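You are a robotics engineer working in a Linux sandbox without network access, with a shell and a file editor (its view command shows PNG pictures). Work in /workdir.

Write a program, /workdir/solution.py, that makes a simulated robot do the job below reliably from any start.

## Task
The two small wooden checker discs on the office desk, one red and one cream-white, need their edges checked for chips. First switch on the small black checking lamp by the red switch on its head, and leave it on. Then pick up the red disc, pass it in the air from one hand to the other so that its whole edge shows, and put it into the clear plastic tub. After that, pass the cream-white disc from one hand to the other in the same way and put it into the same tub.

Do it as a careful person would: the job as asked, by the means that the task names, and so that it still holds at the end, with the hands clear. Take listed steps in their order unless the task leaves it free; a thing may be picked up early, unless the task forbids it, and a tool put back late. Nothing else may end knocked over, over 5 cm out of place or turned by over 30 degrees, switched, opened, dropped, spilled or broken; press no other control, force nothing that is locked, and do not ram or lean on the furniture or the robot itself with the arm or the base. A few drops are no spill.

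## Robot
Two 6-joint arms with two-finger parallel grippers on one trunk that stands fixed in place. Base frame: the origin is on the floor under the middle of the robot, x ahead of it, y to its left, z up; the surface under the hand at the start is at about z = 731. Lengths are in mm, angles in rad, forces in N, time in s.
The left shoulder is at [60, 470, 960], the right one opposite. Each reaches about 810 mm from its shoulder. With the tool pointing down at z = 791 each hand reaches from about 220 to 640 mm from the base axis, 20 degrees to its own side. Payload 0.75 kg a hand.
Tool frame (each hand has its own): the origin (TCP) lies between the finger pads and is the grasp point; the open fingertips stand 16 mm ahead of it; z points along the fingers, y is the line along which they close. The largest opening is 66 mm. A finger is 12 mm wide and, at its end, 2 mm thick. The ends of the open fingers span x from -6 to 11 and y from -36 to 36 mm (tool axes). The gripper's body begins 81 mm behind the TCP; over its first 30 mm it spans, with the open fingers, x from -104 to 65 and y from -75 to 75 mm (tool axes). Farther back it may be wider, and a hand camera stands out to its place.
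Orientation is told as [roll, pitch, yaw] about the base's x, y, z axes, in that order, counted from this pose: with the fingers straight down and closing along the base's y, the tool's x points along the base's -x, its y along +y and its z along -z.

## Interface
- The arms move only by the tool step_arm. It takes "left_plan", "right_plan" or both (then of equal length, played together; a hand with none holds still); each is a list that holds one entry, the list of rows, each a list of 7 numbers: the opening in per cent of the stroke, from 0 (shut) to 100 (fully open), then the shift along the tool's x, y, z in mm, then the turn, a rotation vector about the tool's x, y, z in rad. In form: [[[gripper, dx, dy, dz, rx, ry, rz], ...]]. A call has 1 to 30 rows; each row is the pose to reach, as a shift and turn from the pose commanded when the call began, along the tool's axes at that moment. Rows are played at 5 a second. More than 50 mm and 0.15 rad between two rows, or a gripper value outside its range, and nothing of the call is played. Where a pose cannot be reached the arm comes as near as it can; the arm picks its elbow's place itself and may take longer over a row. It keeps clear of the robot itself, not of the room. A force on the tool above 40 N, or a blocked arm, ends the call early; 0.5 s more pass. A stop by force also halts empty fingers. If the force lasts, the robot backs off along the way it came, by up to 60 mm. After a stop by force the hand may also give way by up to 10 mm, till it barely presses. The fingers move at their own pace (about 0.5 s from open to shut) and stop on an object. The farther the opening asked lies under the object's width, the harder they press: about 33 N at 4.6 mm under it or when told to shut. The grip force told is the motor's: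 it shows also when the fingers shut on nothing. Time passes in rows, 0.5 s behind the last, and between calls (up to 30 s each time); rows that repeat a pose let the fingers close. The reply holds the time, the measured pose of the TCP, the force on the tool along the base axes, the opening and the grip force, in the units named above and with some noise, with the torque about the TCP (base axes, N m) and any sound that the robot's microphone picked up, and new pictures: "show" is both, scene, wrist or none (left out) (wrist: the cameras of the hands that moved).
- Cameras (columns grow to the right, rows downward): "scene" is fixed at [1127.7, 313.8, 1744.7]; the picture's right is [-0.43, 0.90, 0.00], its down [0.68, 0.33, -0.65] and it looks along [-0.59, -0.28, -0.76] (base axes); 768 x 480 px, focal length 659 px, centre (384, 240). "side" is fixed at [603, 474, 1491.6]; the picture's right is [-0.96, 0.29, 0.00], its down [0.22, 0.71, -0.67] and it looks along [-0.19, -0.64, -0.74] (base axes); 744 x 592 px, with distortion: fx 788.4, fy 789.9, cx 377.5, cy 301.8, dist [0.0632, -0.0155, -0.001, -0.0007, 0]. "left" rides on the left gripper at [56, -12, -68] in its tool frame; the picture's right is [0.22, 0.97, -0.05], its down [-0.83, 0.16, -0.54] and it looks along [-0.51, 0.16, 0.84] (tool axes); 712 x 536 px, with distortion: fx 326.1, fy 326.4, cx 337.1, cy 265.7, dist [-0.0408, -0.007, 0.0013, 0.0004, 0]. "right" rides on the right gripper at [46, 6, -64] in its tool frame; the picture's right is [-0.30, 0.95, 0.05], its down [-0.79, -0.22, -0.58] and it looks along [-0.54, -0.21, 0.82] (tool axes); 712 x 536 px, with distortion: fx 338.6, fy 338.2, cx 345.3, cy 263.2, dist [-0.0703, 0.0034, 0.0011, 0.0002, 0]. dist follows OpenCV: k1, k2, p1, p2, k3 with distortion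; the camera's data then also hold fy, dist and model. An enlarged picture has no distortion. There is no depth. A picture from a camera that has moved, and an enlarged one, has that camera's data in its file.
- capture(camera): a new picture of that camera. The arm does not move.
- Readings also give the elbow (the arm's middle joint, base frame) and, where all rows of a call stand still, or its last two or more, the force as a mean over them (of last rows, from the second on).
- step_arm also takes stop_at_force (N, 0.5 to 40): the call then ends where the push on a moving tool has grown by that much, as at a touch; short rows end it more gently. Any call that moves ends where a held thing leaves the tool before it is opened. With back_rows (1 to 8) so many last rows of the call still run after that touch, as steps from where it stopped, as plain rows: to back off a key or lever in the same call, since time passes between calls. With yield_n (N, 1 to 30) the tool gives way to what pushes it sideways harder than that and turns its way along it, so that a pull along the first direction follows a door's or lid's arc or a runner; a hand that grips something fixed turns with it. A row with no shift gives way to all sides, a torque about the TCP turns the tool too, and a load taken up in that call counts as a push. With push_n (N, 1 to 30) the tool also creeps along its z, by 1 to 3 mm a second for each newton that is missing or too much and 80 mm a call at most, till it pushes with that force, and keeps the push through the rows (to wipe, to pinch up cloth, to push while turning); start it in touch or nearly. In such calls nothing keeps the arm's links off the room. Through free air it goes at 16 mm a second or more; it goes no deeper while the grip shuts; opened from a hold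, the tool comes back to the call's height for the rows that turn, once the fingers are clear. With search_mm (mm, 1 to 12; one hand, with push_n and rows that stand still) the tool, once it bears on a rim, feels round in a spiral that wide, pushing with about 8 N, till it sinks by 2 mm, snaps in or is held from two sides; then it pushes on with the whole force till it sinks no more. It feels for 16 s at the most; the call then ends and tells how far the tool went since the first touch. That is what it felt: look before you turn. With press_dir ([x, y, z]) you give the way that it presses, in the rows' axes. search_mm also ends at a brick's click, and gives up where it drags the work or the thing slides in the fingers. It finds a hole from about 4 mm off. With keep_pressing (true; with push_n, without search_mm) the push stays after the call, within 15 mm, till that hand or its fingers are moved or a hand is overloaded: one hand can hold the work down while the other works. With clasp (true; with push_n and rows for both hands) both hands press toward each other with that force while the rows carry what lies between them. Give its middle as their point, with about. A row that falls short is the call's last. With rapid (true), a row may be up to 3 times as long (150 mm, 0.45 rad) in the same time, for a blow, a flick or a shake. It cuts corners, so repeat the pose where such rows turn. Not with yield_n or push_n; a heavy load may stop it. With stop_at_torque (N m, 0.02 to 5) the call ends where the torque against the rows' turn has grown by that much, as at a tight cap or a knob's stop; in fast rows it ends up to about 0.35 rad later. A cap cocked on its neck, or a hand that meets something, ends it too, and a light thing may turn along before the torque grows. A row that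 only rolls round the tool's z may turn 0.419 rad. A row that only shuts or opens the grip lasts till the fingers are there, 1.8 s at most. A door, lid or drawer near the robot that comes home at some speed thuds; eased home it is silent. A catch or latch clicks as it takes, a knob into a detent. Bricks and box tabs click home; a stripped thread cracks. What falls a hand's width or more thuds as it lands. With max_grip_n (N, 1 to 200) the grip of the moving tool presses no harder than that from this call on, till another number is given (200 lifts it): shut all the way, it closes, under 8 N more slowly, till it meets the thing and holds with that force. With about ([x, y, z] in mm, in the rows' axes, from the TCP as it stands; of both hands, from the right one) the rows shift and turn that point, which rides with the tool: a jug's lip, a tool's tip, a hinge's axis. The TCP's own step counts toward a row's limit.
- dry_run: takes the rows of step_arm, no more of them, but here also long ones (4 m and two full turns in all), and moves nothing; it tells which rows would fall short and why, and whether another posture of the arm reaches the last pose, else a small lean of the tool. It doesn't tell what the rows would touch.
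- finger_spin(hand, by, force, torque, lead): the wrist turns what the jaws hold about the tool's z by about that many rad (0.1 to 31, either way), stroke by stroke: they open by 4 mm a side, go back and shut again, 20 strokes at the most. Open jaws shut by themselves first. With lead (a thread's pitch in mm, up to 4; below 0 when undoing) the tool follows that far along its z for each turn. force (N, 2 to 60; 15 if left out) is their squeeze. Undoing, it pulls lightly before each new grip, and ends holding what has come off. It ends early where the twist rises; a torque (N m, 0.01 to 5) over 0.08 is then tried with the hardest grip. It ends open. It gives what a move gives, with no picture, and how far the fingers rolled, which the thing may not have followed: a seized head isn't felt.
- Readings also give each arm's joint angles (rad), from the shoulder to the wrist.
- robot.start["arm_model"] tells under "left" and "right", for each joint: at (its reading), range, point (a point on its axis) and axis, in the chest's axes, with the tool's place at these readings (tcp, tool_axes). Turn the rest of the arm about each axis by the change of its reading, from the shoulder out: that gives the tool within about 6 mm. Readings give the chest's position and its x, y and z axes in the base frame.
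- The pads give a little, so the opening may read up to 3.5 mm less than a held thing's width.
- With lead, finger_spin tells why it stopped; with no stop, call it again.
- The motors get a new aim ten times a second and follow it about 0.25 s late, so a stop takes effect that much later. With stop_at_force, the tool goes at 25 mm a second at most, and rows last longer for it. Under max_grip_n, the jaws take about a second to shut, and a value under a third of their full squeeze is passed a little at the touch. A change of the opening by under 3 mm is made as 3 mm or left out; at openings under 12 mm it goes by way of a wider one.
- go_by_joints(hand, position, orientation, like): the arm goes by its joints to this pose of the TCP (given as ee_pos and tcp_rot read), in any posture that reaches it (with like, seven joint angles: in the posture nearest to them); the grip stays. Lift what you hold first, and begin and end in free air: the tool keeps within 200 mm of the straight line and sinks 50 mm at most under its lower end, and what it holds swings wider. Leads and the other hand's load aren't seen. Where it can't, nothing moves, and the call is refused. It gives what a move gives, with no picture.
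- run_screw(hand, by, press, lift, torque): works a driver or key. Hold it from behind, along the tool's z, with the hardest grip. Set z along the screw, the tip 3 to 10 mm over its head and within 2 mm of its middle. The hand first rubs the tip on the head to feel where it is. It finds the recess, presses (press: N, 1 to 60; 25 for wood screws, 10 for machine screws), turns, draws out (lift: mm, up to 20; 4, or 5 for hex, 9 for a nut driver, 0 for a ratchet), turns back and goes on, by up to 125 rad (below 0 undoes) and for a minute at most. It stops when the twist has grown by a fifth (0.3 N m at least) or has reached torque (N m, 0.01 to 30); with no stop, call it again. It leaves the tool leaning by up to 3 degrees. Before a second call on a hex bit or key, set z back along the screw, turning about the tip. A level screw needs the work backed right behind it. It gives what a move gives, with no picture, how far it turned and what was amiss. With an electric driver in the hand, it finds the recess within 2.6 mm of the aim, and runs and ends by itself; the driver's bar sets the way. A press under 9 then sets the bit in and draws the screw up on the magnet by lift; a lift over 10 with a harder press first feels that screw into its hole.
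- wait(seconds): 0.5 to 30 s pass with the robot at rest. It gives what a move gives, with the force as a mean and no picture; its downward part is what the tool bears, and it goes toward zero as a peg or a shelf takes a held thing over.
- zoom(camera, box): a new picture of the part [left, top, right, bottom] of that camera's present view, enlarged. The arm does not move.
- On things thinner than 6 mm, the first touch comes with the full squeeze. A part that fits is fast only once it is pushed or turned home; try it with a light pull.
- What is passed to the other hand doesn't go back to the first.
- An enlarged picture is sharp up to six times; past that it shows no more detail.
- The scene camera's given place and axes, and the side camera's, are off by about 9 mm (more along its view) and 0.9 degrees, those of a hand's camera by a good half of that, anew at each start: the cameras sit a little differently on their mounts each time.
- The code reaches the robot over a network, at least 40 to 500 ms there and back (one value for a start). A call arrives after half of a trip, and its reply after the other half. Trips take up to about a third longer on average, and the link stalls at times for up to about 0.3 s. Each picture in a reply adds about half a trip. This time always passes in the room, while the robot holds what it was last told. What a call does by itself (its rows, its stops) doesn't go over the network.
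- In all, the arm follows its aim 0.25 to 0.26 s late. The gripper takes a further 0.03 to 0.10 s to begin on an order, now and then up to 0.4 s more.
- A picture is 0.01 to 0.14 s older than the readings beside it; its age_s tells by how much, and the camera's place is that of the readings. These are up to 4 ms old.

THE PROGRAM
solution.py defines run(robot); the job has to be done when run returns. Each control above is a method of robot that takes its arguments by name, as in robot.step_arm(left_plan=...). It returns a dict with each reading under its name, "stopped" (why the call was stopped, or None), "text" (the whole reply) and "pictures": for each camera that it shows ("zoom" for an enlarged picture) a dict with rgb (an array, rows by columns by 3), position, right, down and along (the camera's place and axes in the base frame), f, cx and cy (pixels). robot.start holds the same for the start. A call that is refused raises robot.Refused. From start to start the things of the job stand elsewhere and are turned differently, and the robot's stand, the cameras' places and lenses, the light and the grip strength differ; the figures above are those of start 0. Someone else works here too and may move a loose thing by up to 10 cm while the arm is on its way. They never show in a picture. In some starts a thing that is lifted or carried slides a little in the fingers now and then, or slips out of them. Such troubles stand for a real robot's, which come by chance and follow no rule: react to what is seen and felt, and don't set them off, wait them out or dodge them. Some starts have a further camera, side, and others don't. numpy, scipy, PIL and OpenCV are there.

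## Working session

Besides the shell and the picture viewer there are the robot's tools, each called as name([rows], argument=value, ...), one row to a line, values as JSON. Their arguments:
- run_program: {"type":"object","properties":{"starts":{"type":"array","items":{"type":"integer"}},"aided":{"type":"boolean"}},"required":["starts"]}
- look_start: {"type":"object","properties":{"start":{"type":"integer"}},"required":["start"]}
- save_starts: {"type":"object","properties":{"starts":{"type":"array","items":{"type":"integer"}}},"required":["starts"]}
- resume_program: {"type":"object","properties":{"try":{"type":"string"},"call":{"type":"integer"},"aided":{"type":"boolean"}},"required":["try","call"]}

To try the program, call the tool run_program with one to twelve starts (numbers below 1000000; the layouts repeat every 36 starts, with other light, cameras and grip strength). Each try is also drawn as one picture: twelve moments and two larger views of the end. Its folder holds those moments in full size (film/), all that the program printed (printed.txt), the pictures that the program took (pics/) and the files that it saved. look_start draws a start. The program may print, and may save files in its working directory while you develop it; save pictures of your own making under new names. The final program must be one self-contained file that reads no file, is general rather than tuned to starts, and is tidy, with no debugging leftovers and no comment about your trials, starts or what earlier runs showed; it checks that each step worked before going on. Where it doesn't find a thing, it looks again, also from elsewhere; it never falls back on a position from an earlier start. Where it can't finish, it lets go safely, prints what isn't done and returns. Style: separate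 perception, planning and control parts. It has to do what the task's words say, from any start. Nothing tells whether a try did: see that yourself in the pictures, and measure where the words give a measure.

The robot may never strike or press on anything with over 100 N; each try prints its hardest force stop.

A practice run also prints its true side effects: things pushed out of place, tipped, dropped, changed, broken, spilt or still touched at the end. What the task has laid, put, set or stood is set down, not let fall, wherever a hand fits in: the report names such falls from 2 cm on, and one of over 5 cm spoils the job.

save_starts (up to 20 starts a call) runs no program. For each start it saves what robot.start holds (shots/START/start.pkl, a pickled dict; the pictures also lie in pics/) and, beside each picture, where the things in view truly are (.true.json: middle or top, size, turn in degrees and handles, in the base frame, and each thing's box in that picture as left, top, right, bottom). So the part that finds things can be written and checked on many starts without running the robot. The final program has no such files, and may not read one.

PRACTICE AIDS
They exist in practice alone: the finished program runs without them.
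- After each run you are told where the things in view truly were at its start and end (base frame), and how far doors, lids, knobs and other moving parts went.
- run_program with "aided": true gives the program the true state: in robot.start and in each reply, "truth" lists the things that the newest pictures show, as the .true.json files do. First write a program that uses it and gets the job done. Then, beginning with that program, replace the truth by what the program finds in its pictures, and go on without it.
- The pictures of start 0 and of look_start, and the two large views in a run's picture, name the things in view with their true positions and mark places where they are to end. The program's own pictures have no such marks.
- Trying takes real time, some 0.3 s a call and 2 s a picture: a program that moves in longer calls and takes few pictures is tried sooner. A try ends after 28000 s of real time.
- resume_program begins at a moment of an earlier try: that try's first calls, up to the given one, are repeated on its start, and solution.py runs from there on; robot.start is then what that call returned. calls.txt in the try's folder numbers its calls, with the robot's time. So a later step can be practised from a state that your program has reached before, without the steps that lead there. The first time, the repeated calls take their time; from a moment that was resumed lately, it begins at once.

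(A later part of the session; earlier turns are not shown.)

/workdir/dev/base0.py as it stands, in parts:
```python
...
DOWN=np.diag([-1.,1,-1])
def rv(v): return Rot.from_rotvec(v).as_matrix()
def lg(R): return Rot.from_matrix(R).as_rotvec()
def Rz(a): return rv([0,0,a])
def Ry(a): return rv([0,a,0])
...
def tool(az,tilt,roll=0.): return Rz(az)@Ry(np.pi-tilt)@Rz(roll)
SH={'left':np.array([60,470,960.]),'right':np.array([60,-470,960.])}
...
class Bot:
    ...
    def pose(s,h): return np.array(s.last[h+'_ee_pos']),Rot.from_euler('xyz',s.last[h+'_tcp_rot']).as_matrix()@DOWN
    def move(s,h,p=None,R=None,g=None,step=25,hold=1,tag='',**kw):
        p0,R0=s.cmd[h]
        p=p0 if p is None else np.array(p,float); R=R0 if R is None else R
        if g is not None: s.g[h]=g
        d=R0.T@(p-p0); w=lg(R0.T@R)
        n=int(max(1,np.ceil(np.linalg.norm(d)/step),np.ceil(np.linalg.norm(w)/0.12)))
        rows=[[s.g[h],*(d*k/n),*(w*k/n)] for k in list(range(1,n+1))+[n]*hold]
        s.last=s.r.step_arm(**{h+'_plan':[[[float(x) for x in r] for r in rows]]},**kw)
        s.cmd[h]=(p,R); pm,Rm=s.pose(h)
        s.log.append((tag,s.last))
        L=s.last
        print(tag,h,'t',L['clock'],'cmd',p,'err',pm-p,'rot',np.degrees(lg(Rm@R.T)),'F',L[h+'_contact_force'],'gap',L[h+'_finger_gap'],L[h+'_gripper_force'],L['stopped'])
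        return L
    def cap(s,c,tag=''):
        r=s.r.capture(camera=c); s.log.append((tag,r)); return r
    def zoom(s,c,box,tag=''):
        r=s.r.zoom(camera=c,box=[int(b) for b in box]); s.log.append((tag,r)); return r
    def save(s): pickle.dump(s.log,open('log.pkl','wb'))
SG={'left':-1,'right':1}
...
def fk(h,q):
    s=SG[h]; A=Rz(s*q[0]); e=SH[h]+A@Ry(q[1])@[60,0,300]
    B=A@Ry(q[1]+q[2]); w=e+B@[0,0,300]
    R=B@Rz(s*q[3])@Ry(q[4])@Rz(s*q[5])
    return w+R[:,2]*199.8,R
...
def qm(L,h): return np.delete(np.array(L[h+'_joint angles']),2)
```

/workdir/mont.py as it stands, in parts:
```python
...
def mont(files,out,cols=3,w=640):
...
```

```bash
cd /workdir && cat > dev/ba.py <<'E'
import sys; exec(open('dev/base0.py').read())
from scipy.optimize import least_squares
from scipy.sparse import lil_matrix
def K_(p): return np.array([[p['f'],0,p['cx']],[0,p.get('fy',p['f']),p['cy']],[0,0,1]]),np.array(p.get('dist',np.zeros(5)),float)
def Rc(p): return Rot.from_matrix(np.array([p['right'],p['down'],p['along']]).T).as_matrix()
def proj(p,X):
    x=(np.atleast_2d(X)-p['position'])@Rc(p); K,D=K_(p)
    z=np.maximum(x[:,2],1e-3);a=x[:,0]/z;b=x[:,1]/z;r=a*a+b*b;k=1+D[0]*r+D[1]*r*r
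    u=np.c_[(a*k+2*D[2]*a*b+D[3]*(r+2*a*a))*K[0,0]+K[0,2],(b*k+D[2]*(r+2*b*b)+2*D[3]*a*b)*K[1,1]+K[1,2]]
    u[r>3.5]=-99
    return u
def rays(p,u):
    K,D=K_(p); n=cv2.undistortPointsIter(np.array(u,float).reshape(-1,1,2),K,D,None,None,(3,30,1e-6)).reshape(-1,2); return np.c_[n,np.ones(len(n))]
if __name__=='__main__':
    d=sys.argv[1]; log=pickle.load(open(d+'/log.pkl','rb'))
    ch=[o for o in log[0][1]['truth'] if o['name']=='checker']; Z=ch[0]['foot_top_z'][0]
    views=[(h,L) for t,L in log if t in('view','start') for h in SH if h in L['pictures']]
    gx,gy=np.meshgrid(np.arange(100,800,1.),np.arange(-600,150,1.)); G=np.c_[gx.ravel(),gy.ravel(),np.full(gx.size,Z)]
    sift=cv2.SIFT_create(3000,contrastThreshold=0.01,edgeThreshold=15); F=[]; anch=[]
    for i,(h,L) in enumerate(views):
        p=L['pictures'][h]; u=proj(p,G).astype('f4').reshape(*gx.shape,2); rgb=p['rgb']
        o=cv2.remap(cv2.GaussianBlur(rgb,(0,0),.7),u,None,cv2.INTER_LINEAR).astype('f4')
        m=((o[...,0]>1.15*o[...,2])&(o[...,0]>45)).astype('u1'); m=cv2.erode(cv2.morphologyEx(m,cv2.MORPH_CLOSE,np.ones((5,5))),np.ones((13,13)))
        g=np.log(o.sum(2)+10); g=np.clip((g-cv2.GaussianBlur(g,(0,0),8))*700+128,0,255).astype('u1')
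        k,de=sift.detectAndCompute(g,m); xy=np.array([a.pt for a in k]).reshape(-1,2); F.append((xy,de))
        f=rgb.astype('f4')
        for mk in ((f[...,0]>2.2*f[...,1])&(f[...,0]>100),(f.min(2)>150)):
            n,lab,st,ce=cv2.connectedComponentsWithStats(cv2.morphologyEx(mk.astype('u1'),cv2.MORPH_CLOSE,np.ones((5,5))))
            for j in range(1,n):
                if st[j,4]<100: continue
                yy,xx=np.nonzero(lab==j); r=rays(p,np.c_[xx,yy]); w=np.linalg.norm(r,axis=1)**-3; sa=w.sum()/p['f']**2
                c=(r/np.linalg.norm(r,axis=1)[:,None]*w[:,None]).sum(0); c/=np.linalg.norm(c)
                for oo in ch:
                    v=np.array(oo['centre'])-p['position']; D=np.linalg.norm(v); cs=abs(v[2])/D; s=oo['size']
                    ex=(np.pi*s[0]**2/4*cs+s[0]*s[2]*np.sqrt(1-cs*cs))/D/D
                    if (Rc(p)@c)@v/D>np.cos(.17) and .8<sa/ex<1.15 and cv2.contourArea(cv2.convexHull(np.c_[xx,yy]))<1.02*len(xx): anch.append((i,c,np.array(oo['centre'])))
    M=[]; bf=cv2.BFMatcher()
    for i in range(len(views)):
        for j in range(i):
            if len(F[i][0])<20 or len(F[j][0])<20: continue
            mm=[a for a,b in bf.knnMatch(F[i][1],F[j][1],k=2) if a.distance<.8*b.distance]
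            a=F[i][0][[m.queryIdx for m in mm]];b=F[j][0][[m.trainIdx for m in mm]]
            ok=np.linalg.norm(a-b,axis=1)<100;a=a[ok];b=b[ok]
            if len(a)<15: continue
            H,inl=cv2.findHomography(a,b,cv2.RANSAC,1.5)
            if H is None or inl.sum()<15: continue
            s=np.random.permutation(np.nonzero(inl.ravel())[0])[:25]
            W=lambda x:np.c_[x+[100,-600],np.full(len(x),Z)]
            pi=views[i][1]['pictures'][views[i][0]];pj=views[j][1]['pictures'][views[j][0]]
            for ra,rb in zip(rays(pi,proj(pi,W(a[s]))),rays(pj,proj(pj,W(b[s])))): M.append((i,j,*ra,*rb))
    M=np.array(M); I=M[:,0].astype(int);J=M[:,1].astype(int); print(len(M),len(anch))
    P0=np.array([L['pictures'][h]['position'] for h,L in views]);R0=np.array([Rc(L['pictures'][h]) for h,L in views])
    AI=np.array([a[0] for a in anch]);AC=np.array([a[1] for a in anch]);AX=np.array([a[2] for a in anch])
    def res(x):
        x=x.reshape(-1,6);P=P0+x[:,:3];R=Rot.from_rotvec(x[:,3:]/200).as_matrix()@R0
        a=np.einsum('nij,nj->ni',R[I],M[:,2:5]);X=P[I]+a*((Z-P[I,2])/a[:,2])[:,None]
        b=np.einsum('nji,nj->ni',R[J],X-P[J]);e=(b[:,:2]/b[:,2:]-M[:,5:7])*300
        v=np.einsum('nji,nj->ni',R[AI],AX-P[AI]);v/=np.linalg.norm(v,axis=1)[:,None]
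        return np.r_[e.ravel(),((v-AC)*300).ravel(),x.ravel()*.003]
    S=lil_matrix((2*len(M)+3*len(AI)+6*len(views),6*len(views)))
    for n in range(len(M)): S[2*n:2*n+2,6*I[n]:6*I[n]+6]=1;S[2*n:2*n+2,6*J[n]:6*J[n]+6]=1
    for n in range(len(AI)): S[2*len(M)+3*n:2*len(M)+3*n+3,6*AI[n]:6*AI[n]+6]=1
    for n in range(6*len(views)): S[2*len(M)+3*len(AI)+n,n]=1
    from scipy.optimize._numdiff import approx_derivative
    x=np.zeros(6*len(views))
    for it in range(15):
        r=res(x);Jm=approx_derivative(res,x,sparsity=S,abs_step=1e-4,method='2-point');w=1/(1+(r/max(1,20/2**it))**2)
        x-=np.linalg.solve((Jm.T@Jm.multiply(w[:,None])).toarray(),Jm.T@(w*r))
    print('med',np.median(abs(r[:2*len(M)])),np.median(abs(r[2*len(M):2*len(M)+3*len(AI)])))
    x=x.reshape(-1,6); out=[]
    for i,(h,L) in sorted(enumerate(views),key=lambda v:v[1][0]):
        dR=rv(x[i,3:]/200); tp=np.array(L[h+'_ee_pos']);Rt=Rot.from_euler('xyz',L[h+'_tcp_rot']).as_matrix()@DOWN
        dt=P0[i]+x[i,:3]+dR@(tp-P0[i])-tp; n=(I==i).sum()+(J==i).sum()
        out.append((h,qm(L,h),tp,Rt,dt,x[i,3:]/200,n))
        if len(sys.argv)>2: print(h[0],n,qm(L,h),'dp',dt.round(1),'rotB',np.degrees(x[i,3:]/200).round(1),'rotT',np.degrees(Rt.T@x[i,3:]/200).round(1))
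    pickle.dump(out,open(d+'/ba.pkl','wb'))
E
time python3 dev/ba.py runs/004_start10 v
```

```text
17701 64
med 0.3662489055157356 0.24320192744420252
l 31 [0.93 0.39 1.3  0.   1.47 0.92] dp [ 4.6 -9.1  3. ] rotB [ 1.  -1.4 -4.1] rotT [-1.  -1.4  4. ]
l 856 [ 1.1   0.93  0.8   0.24  0.67 -0.35] dp [-5.8 -6.5  3.1] rotB [ 0.7 -4.2 -2.9] rotT [-1.  -0.4  5. ]
l 918 [ 1.05  0.93  0.85  0.12  0.69 -0.2 ] dp [-6.3 -7.3  3.5] rotB [ 1.  -3.9 -3.2] rotT [-1.1 -0.6  4.9]
l 769 [ 1.13  0.83  1.1  -0.09  0.4   0.11] dp [-7.6 -8.2  4.5] rotB [ 1.2 -4.1 -3.1] rotT [-0.6 -0.8  5.2]
l 815 [ 1.01  0.73  1.2   0.41  0.43 -0.53] dp [-7.  -7.3  2.5] rotB [ 0.9 -4.2 -3.2] rotT [-0.5 -0.5  5.3]
l 742 [ 1.04  0.73  1.31  0.38  0.31 -0.47] dp [-7.9 -8.6  3.4] rotB [ 1.  -4.1 -3.3] rotT [-0.5 -0.5  5.3]
l 922 [ 1.11  0.79  1.09  0.02  0.52 -0.04] dp [-6.9 -7.8  4.6] rotB [ 1.1 -3.9 -3.2] rotT [-0.8 -0.7  5.1]
l 850 [ 1.12  0.87  0.99  0.21  0.39 -0.27] dp [-7.2 -6.2  3.3] rotB [ 0.8 -4.4 -2.9] rotT [-0.5 -0.7  5.3]
l 849 [1.12 0.87 0.93 0.08 0.61 0.63] dp [-4.1 -5.9  3.5] rotB [ 1.1 -4.1 -3. ] rotT [-0.4 -1.2  5.1]
l 884 [1.12 0.87 0.97 0.14 0.29 1.32] dp [-5.3 -3.5  0.9] rotB [ 1.6 -4.5 -2.2] rotT [ 0.3 -0.6  5.2]
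l 926 [1.06 0.89 0.8  0.1  0.94 1.13] dp [-1.7 -4.8  1.8] rotB [ 1.1 -3.6 -3.3] rotT [-0.2 -1.6  4.7]
l 913 [ 1.13  0.84  0.98 -0.08  0.58  1.64] dp [-3.5 -3.8  2.6] rotB [ 1.6 -3.8 -3. ] rotT [ 0.4 -1.   5. ]
l 900 [ 1.14  0.82  1.1  -0.14  0.38  1.51] dp [-4.4 -4.3  2.9] rotB [ 1.5 -4.  -3. ] rotT [ 0.5 -0.7  5.2]
l 963 [0.97 0.82 1.14 0.74 0.38 0.39] dp [-5.1 -4.5  0.8] rotB [ 1.3 -4.3 -2.7] rotT [-0.2 -0.5  5.2]
l 818 [ 1.03  0.78  1.03 -0.    0.81  1.06] dp [-2.6 -5.9  2.8] rotB [ 1.4 -3.4 -3.5] rotT [-0.2 -1.5  4.8]
l 854 [ 1.07  0.73  1.2   0.26  0.38 -0.57] dp [-8.3 -7.6  2.9] rotB [ 1.  -4.2 -3.1] rotT [-0.6 -0.5  5.2]
l 800 [ 0.99  0.85  0.84  0.41  0.68 -0.76] dp [-7.8 -6.1  0.6] rotB [ 0.8 -4.4 -2.6] rotT [-1.  -0.1  5.1]
l 877 [ 1.05  0.77  1.    0.26  0.69 -1.42] dp [-9.2 -6.5  0.8] rotB [ 0.8 -3.8 -3.2] rotT [-0.7  0.5  5. ]
l 773 [ 1.1   0.81  1.03  0.25  0.39 -0.44] dp [-7.9 -6.4  2.7] rotB [ 0.9 -4.4 -2.8] rotT [-0.5 -0.6  5.3]
l 807 [ 1.1   0.8   1.1   0.1   0.44 -0.69] dp [-9.  -7.7  3.1] rotB [ 1.  -4.  -3.3] rotT [-0.8 -0.4  5.2]
l 838 [ 1.1   0.98  0.55  0.1   1.   -1.67] dp [-8.9 -4.9  0.4] rotB [ 0.9 -3.4 -3.1] rotT [-0.4  1.1  4.6]
r 1000 [0.87 0.12 1.29 0.   1.74 0.87] dp [  3.1  -7.6 -13.4] rotB [-1.9  1.9 -1.8] rotT [1.9 1.9 1.8]
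r 675 [ 0.61  0.25  1.96  0.27  0.77 -1.02] dp [  0.2  -2.8 -11.4] rotB [-0.9  3.  -1.4] rotT [-2.4  1.3  2. ]
r 967 [ 0.63 -0.01  2.29 -0.59  0.36  0.88] dp [ 10.6  -6.6 -13.8] rotB [-0.8  1.6 -2.9] rotT [1.9 1.7 2.2]
r 962 [ 0.67  0.17  1.98  0.04  0.87 -0.23] dp [  1.7  -5.2 -11.8] rotB [-1.3  2.5 -1.9] rotT [-0.8  2.6  2. ]
r 1000 [ 0.56 -0.17  2.27  0.03  0.67 -0.03] dp [  4.   -1.8 -14.5] rotB [-0.5  2.8 -1.8] rotT [-0.4  2.6  2.1]
r 1000 [ 0.59  0.22  1.82  0.01  0.97 -0.01] dp [  0.9  -4.  -12.3] rotB [-1.1  2.5 -1.9] rotT [-0.3  2.6  2. ]
r 806 [ 0.31 -0.07  2.28  0.55  0.66 -1.12] dp [  2.1   5.  -11.8] rotB [ 0.9  3.3 -0.5] rotT [-2.7  0.9  2. ]
r 1000 [ 0.75 -0.12  2.39 -0.4   0.4   0.66] dp [  9.5  -6.3 -14.3] rotB [-1.   1.8 -2.6] rotT [1.5 2.1 2.2]
r 1000 [ 0.45 -0.12  2.19  0.21  0.7   0.04] dp [  2.9   1.3 -13.7] rotB [-0.1  3.1 -1.3] rotT [-0.2  2.7  2.1]
r 995 [ 0.67  0.06  1.97  0.11  0.98 -0.06] dp [  1.4  -3.9 -12.2] rotB [-1.3  2.7 -1.7] rotT [-0.4  2.7  2. ]
r 587 [ 0.18 -0.21  2.4   0.91  0.75 -1.66] dp [ 3.3  8.8 -8.8] rotB [1.9 3.1 0.3] rotT [-2.9 -0.6  2. ]
r 544 [ 0.21 -0.21  2.47  0.95  0.56 -1.93] dp [ 4.8  9.1 -9.9] rotB [2.2 2.9 0.3] rotT [-2.6 -1.4  2.1]
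r 977 [ 0.61  0.03  1.95  0.1   1.07 -0.89] dp [  1.   -4.8 -12. ] rotB [-1.2  2.7 -1.7] rotT [-2.3  1.5  2. ]
r 611 [ 0.66  0.02  2.18 -0.05  0.34 -0.5 ] dp [  6.   -3.2 -15.8] rotB [-0.5  3.  -1.7] rotT [-1.6  2.2  2.2]
r 995 [ 0.46 -0.03  2.09 -0.05  0.81 -0.2 ] dp [  2.7  -1.9 -14.1] rotB [-0.5  2.6 -2.1] rotT [-0.8  2.5  2.1]
r 1000 [ 0.52  0.06  2.1  -0.09  0.77  0.23] dp [  3.2  -3.2 -12.9] rotB [-0.8  2.4 -2.2] rotT [0.4 2.6 2.1]
r 635 [ 0.51 -0.01  2.33  0.71  0.51 -1.38] dp [  1.7   4.2 -11. ] rotB [ 0.8  3.5 -0.4] rotT [-2.9  0.2  2.1]
r 748 [ 0.56 -0.01  2.08  0.07  0.64 -0.76] dp [  3.4  -2.3 -15. ] rotB [-0.4  3.  -1.6] rotT [-2.1  1.7  2.1]
r 993 [ 0.5   0.16  2.04 -0.06  0.73  0.81] dp [  3.1  -2.3 -12.4] rotB [-0.8  2.5 -2.2] rotT [1.8 1.9 2.1]
r 842 [ 0.41 -0.02  2.36  0.38  0.32 -0.64] dp [  3.7   3.3 -13.8] rotB [ 0.8  3.3 -1. ] rotT [-1.9  2.   2.1]
r 960 [ 0.64  0.03  2.04  0.07  0.71 -0.43] dp [  2.7  -3.5 -14.4] rotB [-0.7  2.9 -1.7] rotT [-1.4  2.3  2.1]
real	0m46.194s
user	1m18.366s
sys	0m0.942s
```

```bash
cd /workdir && (export OMP_NUM_THREADS=1; python3 dev/ba.py runs/004_start7 & python3 dev/ba.py runs/004_start13; wait); cat > dev/fitk.py <<'E'
exec(open('dev/base0.py').read())
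from scipy.optimize import least_squares
np.set_printoptions(precision=1)
def grav(h,q):
    s=SG[h]; A=Rz(s*q[0]); e=SH[h]+A@Ry(q[1])@[60,0,300]; B=A@Ry(q[1]+q[2]); w=e+B@[0,0,300]; C=B@Rz(s*q[3]); R=C@Ry(q[4])@Rz(s*q[5])
    ms=[(.8,SH[h]+A@Ry(q[1])@[20,0,226],1),(.8,e+B@[0,0,105],2),(.4,e+B@[0,0,250],3),(.75,w+R@[-20,0,85],5)]
    ax=[(SH[h],[0,0,s]),(SH[h],A[:,1]),(e,A[:,1]),(w,s*B[:,2]),(w,C[:,1]),(w,s*R[:,2])]
    return np.array([sum(np.cross(c-o,[0,0,-m*9.81e-3])@a for m,c,k in ms if k>=j) for j,(o,a) in enumerate(ax)])
if __name__=='__main__':
  for st in (7,10,13):
    D=pickle.load(open(f'runs/004_start{st}/ba.pkl','rb'))
    for h in SH:
        d=[x for x in D if x[0]==h and x[6]>300]; G=[grav(h,x[1]) for x in d]
        for mode in (0,1,2):
            def res(x):
                o=[]
                for (_,q,tp,Rt,dt,w,n),g in zip(d,G):
                    p0,R0=fk(h,q);p,R=fk(h,q+x[:6]/1000+x[12:18]*g/1000)
                    Rb=rv(x[21:24]/1000);p=SH[h]+Rb@(p-SH[h])+x[18:21];R=Rb@R
                    p=p+R@x[6:9];R=R@rv(x[9:12]/1000)
                    o.append(np.r_[p-p0-dt,(lg(R@R0.T)-w)*250])
                return np.r_[np.ravel(o),x[:6]/100,x[6:9]/8,x[9:12]/15,x[12:18]*(1/30 if mode else 100),x[18:]*(1/20 if mode>1 else 100)]
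            r=least_squares(res,np.zeros(24));e=r.fun[:6*len(d)].reshape(-1,6)
            print(st,h[0],mode,'rms %.2f mm %.2f deg'%(e[:,:3].std(),np.degrees(e[:,3:].std()/250)),'dq',r.x[:6],'cam',r.x[6:12],'g',r.x[13:18] if mode else '',r.x[18:] if mode>1 else '')
        print('    mean dp',np.mean([x[4] for x in d],0))
E
python3 dev/fitk.py
```

```text
11986 3
med 0.4196343469609856 0.03750658856956912
17030 32
med 0.3928373498113258 0.16783137333974962
7 l 0 rms 0.75 mm 0.18 deg dq [ -9.9  17.1 -35.1   0.1  60.  -25.3] cam [-3.8  6.3  6.4  1.4  2.4  0.6] g  
7 l 1 rms 0.73 mm 0.18 deg dq [ -9.9  20.5 -15.2  -0.2  60.4 -25.1] cam [-3.8  6.2  5.9  1.5  2.7  0.6] g [-0.1 -5.3 -2.7  0.2 -2.3] 
7 l 2 rms 0.28 mm 0.05 deg dq [  1.5   3.4  -4.9 -10.9  45.3 -13.4] cam [-3.9  6.1  4.9 -0.3 -1.7  0.3] g [-0.1  1.1  7.  -4.1 -4.2] [ 8.6 -2.   1.2 -3.5  4.2 -0.1]
    mean dp [10.1  0.4 -8. ]
7 r 0 rms 0.51 mm 0.06 deg dq [ -6.3 -13.9  22.4  25.6 -36.6 -14.2] cam [  2.5  -3.6  -9.3  -3.  -10.9  -0.3] g  
7 r 1 rms 0.43 mm 0.06 deg dq [ -6.1 -17.7  16.   25.1 -36.5 -13.6] cam [  2.6  -3.6  -9.4  -3.4 -10.7  -0.3] g [ 0.8  1.8 -0.5 -2.8 -6. ] 
7 r 2 rms 0.22 mm 0.04 deg dq [ -0.9  -5.    9.8  24.5 -36.1  -8.8] cam [ 2.1 -3.1 -8.9 -1.3 -8.7 -0.2] g [ 0.2  1.  -0.4  0.4 -2.3] [-1.2 -3.7 -0.3  3.  -2.9 -0. ]
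    mean dp [-1.8 -6.6  8. ]
10 l 0 rms 0.58 mm 0.12 deg dq [ 18.2   9.2 -11.6 -39.9  -7.3 -41.4] cam [-3.6 -0.5 -2.4 -4.6 -5.9  0.9] g  
10 l 1 rms 0.55 mm 0.12 deg dq [ 18.2  15.  -34.6 -39.3  -9.5 -41.5] cam [-3.8 -0.4 -1.7 -4.8 -7.   0.9] g [-0.8  6.1 11.3  4.3 -9. ] 
10 l 2 rms 0.35 mm 0.04 deg dq [  3.1  -0.1 -31.9 -32.3   0.8 -59.9] cam [-3.8 -0.3 -4.8 -1.9 -5.   1.3] g [-0.1  5.9  2.3 -3.3 -0.8] [-7.2 -6.9 -6.5 -2.8  2.6 -0.1]
    mean dp [-6.3 -6.2  2.5]
10 r 0 rms 1.18 mm 0.14 deg dq [-13.9  25.6 -28.1   1.9  51.3  21.8] cam [ 0.6  0.8 10.3 -7.3 -3.2  0.5] g  
10 r 1 rms 1.01 mm 0.15 deg dq [-14.9  39.2 -45.7   3.6  52.7  19.4] cam [ 0.3  0.9  9.7 -6.2 -3.9  0.4] g [-2.3  4.8  0.6 -8.5 -8.2] 
10 r 2 rms 0.39 mm 0.04 deg dq [  8.2 -12.1  -2.1   6.5  47.3  39.3] cam [ 0.6  1.2  7.1  0.2 -2.   0.9] g [ 1.   2.8  3.6  3.  -0.3] [14.9 -1.6 -4.9  0.3 -2.1  0.3]
    mean dp [  3.4  -1.3 -12.8]
13 l 0 rms 1.30 mm 0.44 deg dq [ -2.1 -24.6  49.7  -1.1 -50.7  43.3] cam [  3.4  -5.3  -0.8 -10.1  -7.7  -1. ] g  
13 l 1 rms 1.23 mm 0.43 deg dq [ -2.  -23.5 -13.4   0.6 -52.1  42.9] cam [  2.7  -5.1   1.2  -9.9 -10.6  -1. ] g [ -0.8  16.8  36.2   2.1 -28.6] 
13 l 2 rms 0.40 mm 0.05 deg dq [-44.9 -17.6 -28.2  25.7 -19.   -9.8] cam [ 2.8 -4.7 -2.5 -3.2 -0.7  0.2] g [ 0.4  8.9  4.7 -5.8 -3.6] [-26.5 -10.4  -8.   -3.2   3.3   1.8]
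    mean dp [-3.4  2.6  2.3]
13 r 0 rms 1.81 mm 0.32 deg dq [-21.4  36.8 -40.2  46.   50.2  33.8] cam [  6.7   1.9  -6.8 -17.7  -9.2   0.8] g  
13 r 1 rms 1.57 mm 0.30 deg dq [-23.3  58.7 -67.3  48.8  54.1  28.8] cam [  6.9   2.3  -7.6 -16.   -7.8   0.6] g [ -3.8   7.4 -14.8 -26.  -19.1] 
13 r 2 rms 0.48 mm 0.06 deg dq [ 22.3 -12.1   3.   52.9  38.7  67.9] cam [ 6.6  3.3 -8.3 -0.2 -7.4  1.5] g [ 1.1  3.9  5.4  3.6 -2.7] [24.3 -7.1 -3.4  6.3 -4.7  0.9]
    mean dp [-1.8 -3.5  1.4]
```

```bash
cd /workdir && cat > dev/fitk2.py <<'E'
__name__='x';exec(open('dev/fitk.py').read())
for st in (7,10,13):
    D=pickle.load(open(f'runs/004_start{st}/ba.pkl','rb'))
    for h in SH:
        d=[x for x in D if x[0]==h and x[6]>300]; G=[grav(h,x[1]) for x in d]
        for mode in ('t','tg'):
            def res(x,full=False):
                o=[];t=[]
                for (_,q,tp,Rt,dt,w,n),g in zip(d,G):
                    p0,R0=fk(h,q);p,R=fk(h,q+x[:6]/1000+x[12:18]*g/1000)
                    p=p+x[18:21];t.append(p-p0)
                    p=p+R@x[6:9];R=R@rv(x[9:12]/1000)
                    o.append(np.r_[p-p0-dt,(lg(R@R0.T)-w)*250])
                if full: return np.array(t)
                return np.r_[np.ravel(o)*3,x[:6]/100,x[6:9]/8,x[9:12]/15,x[12:18]*(1/10 if 'g' in mode else 100),x[18:]/50]
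            r=least_squares(res,np.zeros(21));e=r.fun[:6*len(d)].reshape(-1,6)/3
            print(st,h[0],mode,'rms %.2f mm %.2f deg'%(e[:,:3].std(),np.degrees(e[:,3:].std()/250)),'dq',r.x[:6],'cam',r.x[6:12],'g',r.x[13:18] if mode!='t' else '',r.x[18:])
        t=res(r.x,True);print('    tcp err',t.mean(0),t.std(0),'first',t[0])
E
python3 dev/fitk2.py
```

```text
7 l t rms 0.33 mm 0.06 deg dq [  4.6   0.3   0.7  -8.   43.2 -10.2] cam [-3.7  6.1  5.4 -0.3 -1.1  0.2] g  [10.4 -0.8  1.1]
7 l tg rms 0.31 mm 0.06 deg dq [  4.8   1.4  -2.3  -7.7  46.5 -10. ] cam [-3.8  6.   5.2 -0.2 -1.7  0.2] g [-0.2  1.   8.5 -7.  -6.8] [10.6 -1.1  0.8]
    tcp err [ 4.2  3.1 -5.3] [1.4 1.3 0.8] first [ 4.   3.3 -5.4]
7 r t rms 0.25 mm 0.04 deg dq [ -0.3  -7.2  12.8  25.3 -35.3  -8.4] cam [ 2.  -3.2 -9.  -1.3 -9.3 -0.2] g  [-1.2 -4.  -0.3]
7 r tg rms 0.23 mm 0.04 deg dq [ -0.2  -9.2   9.7  24.9 -35.1  -8.1] cam [ 2.1 -3.2 -9.3 -1.5 -8.8 -0.2] g [ 0.2  1.  -3.1 -0.9 -1.9] [-1.  -3.8 -0.8]
    tcp err [-0.2 -1.   0.2] [1.6 2.4 0.8] first [-2.4  1.9 -1.7]
10 l t rms 0.40 mm 0.04 deg dq [  5.    1.6 -10.6 -30.3  -0.2 -57.9] cam [-3.7 -0.4 -5.  -1.8 -4.8  1.3] g  [-6.3 -5.9 -5.9]
10 l tg rms 0.36 mm 0.05 deg dq [  5.1  -2.1 -31.6 -30.1   2.5 -57.9] cam [-3.7 -0.3 -5.1 -1.8 -4.9  1.3] g [-0.2  6.1  2.6 -6.4 -1.9] [-5.9 -6.7 -7.2]
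    tcp err [-5.8 -8.  -2.9] [0.9 0.7 0.6] first [-5.5 -7.4 -3.5]
10 r t rms 0.49 mm 0.04 deg dq [ 6.6 -3.8  2.   6.3 49.1 37.3] cam [ 0.7  1.4  7.7  0.6 -1.4  0.8] g  [13.1 -2.2 -4.3]
10 r tg rms 0.39 mm 0.04 deg dq [  8.5 -13.6  -2.7   5.8  47.4  39.5] cam [ 0.7  1.2  7.2  0.7 -2.1  0.9] g [1.  2.8 3.3 3.4 0.1] [14.8 -1.7 -4.6]
    tcp err [ 3.2 -3.3 -5.9] [1.6 3.8 1.6] first [ 3.7 -7.9 -4.1]
13 l t rms 0.49 mm 0.05 deg dq [-44.7  -7.2   2.5  28.  -21.5  -7.4] cam [ 3.  -4.8 -2.6 -2.9 -0.2  0.2] g  [-25.8  -8.7  -6.2]
13 l tg rms 0.41 mm 0.06 deg dq [-44.6 -19.  -28.6  28.5 -17.2  -7.6] cam [ 2.9 -4.7 -2.8 -3.  -0.5  0.2] g [ 0.2  9.3  5.  -9.7 -4.8] [-25.  -10.1  -8.7]
    tcp err [0.9 2.  0.7] [1.6 1.3 0.4] first [2.2 1.2 0.8]
13 r t rms 0.62 mm 0.05 deg dq [ 23.9 -10.8  11.6  55.2  42.   67.7] cam [ 6.5  3.4 -8.4 -0.5 -6.9  1.5] g  [23.5 -8.3 -3.9]
13 r tg rms 0.50 mm 0.06 deg dq [ 25.2 -21.4   4.3  54.6  40.7  69.3] cam [ 6.6  3.3 -9.1 -0.8 -7.1  1.6] g [ 1.1  3.6 -0.3  0.8 -1.8] [25.2 -7.5 -4.6]
    tcp err [ 5.9  0.1 -5. ] [2.8 3.9 2.6] first [ 1.3 -0.9 -4. ]
```

```bash
cd /workdir && sed -i 's/^        print(tag,h/        s.note(tag,h/; s/^    def save(s).*/    def save(s): pickle.dump(s.log,open("log.pkl","wb"))\n    def note(s,*a): print(*a,file=open("notes.txt","a"))/' dev/base0.py && cat > dev/e3.py <<'E'
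def pj(p,X):
    x=np.array([p['right'],p['down'],p['along']])@(X-p['position']); return np.array([x[0]/x[2]*p['f']+p['cx'],x[1]/x[2]*p['f']+p['cy']]),p['f']/x[2]
def run(robot):
    b=Bot(robot); sc=robot.start['pictures']['scene']
    b.move('right',[300,-450,1050],tool(0,0))
    p=np.array([400,200,820.]); v=sc['position']-p; v/=np.linalg.norm(v)
    az=np.arctan2(v[1],v[0]); tilt=np.arcsin(v[2])
    for roll in (0,np.pi/2):
        R=tool(az,tilt,roll)
        b.move('left',p,R,g=14,hold=3,tag='pose')
        u,s=pj(sc,p-R[:,2]*90); b.zoom('scene',[u[0]-200*s,u[1]-125*s,u[0]+200*s,u[1]+125*s],'z')
        u,s=pj(sc,p-R[:,2]*40); b.zoom('scene',[u[0]-120*s,u[1]-75*s,u[0]+120*s,u[1]+75*s],'z')
    def gbj(h,p,R):
        L=robot.go_by_joints(hand=h,position=[float(x) for x in p],orientation=[float(x) for x in Rot.from_matrix(R@DOWN).as_euler('xyz')]); b.last=L; b.cmd[h]=(np.array(p,float),R)
        b.note('gbj',L['clock'],b.pose(h)[0]-p,L['stopped'],L['text'].split('\n')[-1])
    R=tool(-.6,.5)
    b.move('left',[500,150,900],R,g=100)
    for p in ([500,150,900],[500,150,905],[500,150,950],[500,150,900],[560,110,900]): gbj('left',p,R)
    b.cap('left','tub')
    b.move('left',[600,100,850],tool(-.6,.6),show='wrist',tag='tub')
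    b.move('left',[600,100,850],tool(-.6,.6),g=14,hold=3,show='wrist',tag='tub')
    b.move('left',[500,0,930],tool(-.8,1.3),g=100,show='wrist',tag='lamp')
    b.move('left',[530,-40,880],tool(-.8,1.57),g=0,show='wrist',tag='lamp')
    b.note(robot.dry_run(left_plan=[[[0,0,0,150,0,0,0],[0,0,0,200,0,0,0]]])['text'])
    b.move('left',[500,200,1000],tool(-.55,1.57))
    for d in range(600,860,30): b.move('left',SH['left']+Rz(-.55)@[d,0,40])
    b.move('left',[500,200,1000])
    b.save()
E
cat dev/base0.py dev/e3.py > solution.py
```

```text
(no output)
```

run_program(starts=[0], aided=true)

```text
start 0: the program ran to its end; ended at 44 s after 30 calls; force stops 0; side effects: none; picture: runs/005_start0/film.png
truly, at the start (base frame, mm): bill lamp switch middle [610.0, -124.0, 877.0], turned to -25.0 degrees (shut -25.0, open 25.0); checker middle [450.0, -137.0, 736.0], turned 31.0 degrees; clear deli tub middle [620.0, 86.0, 764.0], turned -90.0 degrees; checker middle [411.0, -204.0, 736.0], turned 41.0 degrees
truly, at the end (base frame, mm): bill lamp switch middle [610.0, -124.0, 877.0], turned to -25.0 degrees (shut -25.0, open 25.0); checker middle [450.0, -137.0, 736.0], turned 31.0 degrees; clear deli tub middle [594.0, 36.0, 764.0], turned -90.0 degrees; checker middle [411.0, -204.0, 736.0], turned 41.0 degrees; spare knob middle [595.0, -597.0, 974.0], turned -161.0 degrees; top right spares cabinet drawer middle [534.0, -694.0, 979.0], slid to 0.0 (shut 0.0, open 125.0); rubber foot middle [522.0, -678.0, 897.0], turned -110.0 degrees; top third spares cabinet drawer middle [610.0, -633.0, 979.0], slid to 0.0 (shut 0.0, open 125.0); second right spares cabinet drawer middle [534.0, -694.0, 906.0], slid to 0.0 (shut 0.0,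 open 125.0); spare knob middle [611.0, -635.0, 974.0], turned -109.0 degrees; second third spares cabinet drawer middle [610.0, -633.0, 906.0], slid to 0.0 (shut 0.0, open 125.0); third right spares cabinet drawer middle [534.0, -694.0, 833.0], slid to 0.0 (shut 0.0, open 125.0); spare knob middle [637.0, -667.0, 974.0], turned 168.0 degrees; top second spares cabinet drawer middle [686.0, -573.0, 979.0], slid to 0.0 (shut 0.0, open 125.0); tap washer middle [597.0, -617.0, 818.0], turned 145.0 degrees; third third spares cabinet drawer middle [610.0, -633.0, 833.0], slid to 0.0 (shut 0.0, open 125.0)
truly, parts that move: bill lamp switch turns from -25 (shut) to 25 (open) degrees: -25 at the start, -25 to -25 on the way, -25 at the end; top right spares cabinet drawer slides from 0 (shut) to 125 (open) mm: 0 at the start, 0 to 0 on the way, 0 at the end; top third spares cabinet drawer slides from 0 (shut) to 125 (open) mm: 0 at the start, 0 to 0 on the way, 0 at the end; second right spares cabinet drawer slides from 0 (shut) to 125 (open) mm: 0 at the start, 0 to 0 on the way, 0 at the end; second third spares cabinet drawer slides from 0 (shut) to 125 (open) mm: 0 at the start, 0 to 0 on the way, 0 at the end; third right spares cabinet drawer slides from 0 (shut) to 125 (open) mm: 0 at the start, 0 to 0 on the way, 0 at the end; top second spares cabinet drawer slides from 0 (shut) to 125 (open) mm: 0 at the start, 0 to 0 on the way, 0 at the end; third third spares cabinet drawer slides from 0 (shut) to 125 (open) mm: 0 at the start, 0 to 0 on the way, 0 at the end
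```

```bash
cd /workdir; cut -c1-260 runs/005_start0/notes.txt | sed 's/  */ /g'| tail -24; cat > dev/v3.py <<'E'
__name__='x';exec(open('dev/ba.py').read())
sys.path.insert(0,'.');from mont import mont
log=pickle.load(open('runs/005_start0/log.pkl','rb'));ims=[]
for t,L in log:
    if t=='pose': tp=np.array(L['left_ee_pos']);Rt=Rot.from_euler('xyz',L['left_tcp_rot']).as_matrix()@DOWN
    if L.get('truth'): print(t,L.get('clock'),[o['centre'] for o in L['truth'] if 'tub' in o['name']])
    if t=='z':
        p=L['pictures']['zoom'];im=np.clip((p['rgb'][...,::-1]/255.)**.6*255,0,255).astype('u1').copy()
        v=Rt.T@(tp-p['position']);ax=1 if abs(v[0])>abs(v[1]) else 0
        for z in range(-200,21,20):
            for a in range(-120,121,20):
                x=np.array([0,0,z],float);x[ax]=a;u=proj(p,tp+Rt@x)[0].round().astype(int);cv2.circle(im,tuple(map(int,u)),2,(0,255,255) if a and z else (0,0,255),-1)
        ims.append(im)
mont(ims,'/tmp/m1.png',2,768)
mont([L['pictures']['left']['rgb'][...,::-1] for t,L in log if t in('tub','lamp')],'/tmp/m2.png',3,560)
E
python3 dev/v3.py
```

```text
pose left t 6.4 cmd [400. 200. 820.] err [ 0.9 -4.7 5.9] rot [-1.02 0.01 0.06] F [1.9, -1.3, 4.9] gap 9.9 0.2 None
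pose left t 10.8 cmd [400. 200. 820.] err [ 0.6 -2.5 5.4] rot [-1.29 -0.25 0.38] F [0.7, -0.2, 4.4] gap 9.9 0.1 None
 left t 13.9 cmd [500. 150. 900.] err [-2.6 -0.3 3. ] rot [-0.24 0.09 -0.08] F [-13.2, 8.6, -1.2] gap 65.8 0.2 None
gbj 14.8 [-3.1 0.1 -4.5] None chest axes: [[1.0, 0.0, 0.0], [0.0, 1.0, 0.0], [0.0, 0.0, 1.0]]
gbj 15.6 [ -3.8 1.3 -10.2] None chest axes: [[1.0, 0.0, 0.0], [0.0, 1.0, 0.0], [0.0, 0.0, 1.0]]
gbj 16.6 [ -3.5 2.4 -27.7] None chest axes: [[1.0, 0.0, 0.0], [0.0, 1.0, 0.0], [0.0, 0.0, 1.0]]
gbj 17.6 [-1.3 0.6 -2.6] None chest axes: [[1.0, 0.0, 0.0], [0.0, 1.0, 0.0], [0.0, 0.0, 1.0]]
gbj 18.8 [-3.9 1.3 -9.4] None chest axes: [[1.0, 0.0, 0.0], [0.0, 1.0, 0.0], [0.0, 0.0, 1.0]]
tub left t 20.4 cmd [600. 100. 850.] err [ -4.8 2.3 -11.5] rot [ 1.15 1.5 -0.28] F [-16.3, 11.3, 3.1] gap 65.8 0.1 None
tub left t 22.3 cmd [600. 100. 850.] err [ -3.8 1.5 -10.9] rot [ 0.72 1.38 -0.07] F [-14.5, 9.3, 3.1] gap 9.4 0.1 None
lamp left t 24.6 cmd [500. 0. 930.] err [ -0.9 2.1 -30.4] rot [1.99 2.07 0.3 ] F [12.9, -11.8, -6.4] gap 66.0 0.1 None
lamp left t 26.1 cmd [530. -40. 880.] err [ -1.6 3.8 -12.7] rot [1.28 1.31 0.23] F [-9.3, 10.9, 8.6] gap 0.0 25.8 None
left hand would fall short: row 1, 2 (row 1: joint 2 at its end (1 is at the shoulder); short by 70.0 mm and 0.0 rad; no clear posture reaches the last pose from here)
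 left t 29.2 cmd [ 500. 200. 1000.] err [ 1.4 -1.9 -18.3] rot [1.26 1.63 0.06] F [9.3, -7.7, -9.4] gap 0.0 25.8 None
 left t 30.9 cmd [ 571.51 156.39 1000. ] err [-2.81 1.21 -9.1 ] rot [0.53 0.75 0.06] F [-12.6, 6.5, 2.4] gap 0.0 25.6 None
 left t 32.1 cmd [ 597.09 140.71 1000. ] err [-2.19 0.69 -9.5 ] rot [ 0.56 0.8 -0. ] F [-13.6, 7.0, 1.9] gap 0.0 25.8 None
 left t 33.3 cmd [ 622.67 125.03 1000. ] err [-1.87 0.67 -9.8 ] rot [ 0.63 0.89 -0. ] F [-14.1, 7.5, 2.0] gap 0.0 26.2 None
 left t 34.5 cmd [ 648.24 109.35 1000. ] err [ -1.54 0.55 -11.9 ] rot [ 0.6 0.84 -0. ] F [-15.5, 8.0, 2.6] gap 0.0 25.8 None
 left t 35.7 cmd [ 673.82 93.67 1000. ] err [ -1.52 0.63 -12.3 ] rot [0.58 0.86 0.11] F [-18.0, 11.3, 2.2] gap 0.0 25.8 None
 left t 37.0 cmd [ 699.39 77.98 1000. ] err [ -1.59 0.72 -13.1 ] rot [0.62 0.97 0.11] F [-20.2, 11.7, 2.5] gap 0.0 26.1 None
 left t 38.2 cmd [ 724.97 62.3 1000. ] err [ -0.77 0.5 -14.4 ] rot [ 0.68 1.06 -0. ] F [-26.4, 14.6, 2.0] gap 0.0 25.7 None
 left t 39.3 cmd [ 750.54 46.62 1000. ] err [ -6.74 5.08 -14.1 ] rot [0.69 1.05 0.11] F [-26.6, 12.6, 3.1] gap 0.0 25.1 None
 left t 40.1 cmd [ 776.12 30.94 1000. ] err [-32.12 20.66 -14.6 ] rot [0.69 1.05 0.11] F [-26.8, 13.0, 2.5] gap 0.0 26.0 None
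 left t 43.5 cmd [ 500. 200. 1000.] err [-31.8 18.9 -16.3] rot [1.01 1.99 0.11] F [10.6, -5.7, -6.7] gap 0.0 26.0 None
start 0.0 [[620.0, 86.0, 764.0]]
 2.8 [[620.0, 86.0, 764.0]]
pose 6.4 [[620.0, 86.0, 764.0]]
z None [[620.0, 86.0, 764.0]]
z None [[620.0, 86.0, 764.0]]
pose 10.8 [[620.0, 86.0, 764.0]]
z None [[620.0, 86.0, 764.0]]
z None [[620.0, 86.0, 764.0]]
 13.9 [[620.0, 86.0, 764.0]]
tub None [[620.0, 86.0, 764.0]]
tub 20.4 [[594.0, 36.0, 764.0]]
tub 22.3 [[594.0, 36.0, 764.0]]
lamp 24.6 [[594.0, 36.0, 764.0]]
lamp 26.1 [[594.0, 36.0, 764.0]]
 29.2 [[594.0, 36.0, 764.0]]
 30.9 [[594.0, 36.0, 764.0]]
 32.1 [[594.0, 36.0, 764.0]]
 33.3 [[594.0, 36.0, 764.0]]
 34.5 [[594.0, 36.0, 764.0]]
 35.7 [[594.0, 36.0, 764.0]]
 37.0 [[594.0, 36.0, 764.0]]
 38.2 [[594.0, 36.0, 764.0]]
 39.3 [[594.0, 36.0, 764.0]]
 40.1 [[594.0, 36.0, 764.0]]
 43.5 [[594.0, 36.0, 764.0]]
```

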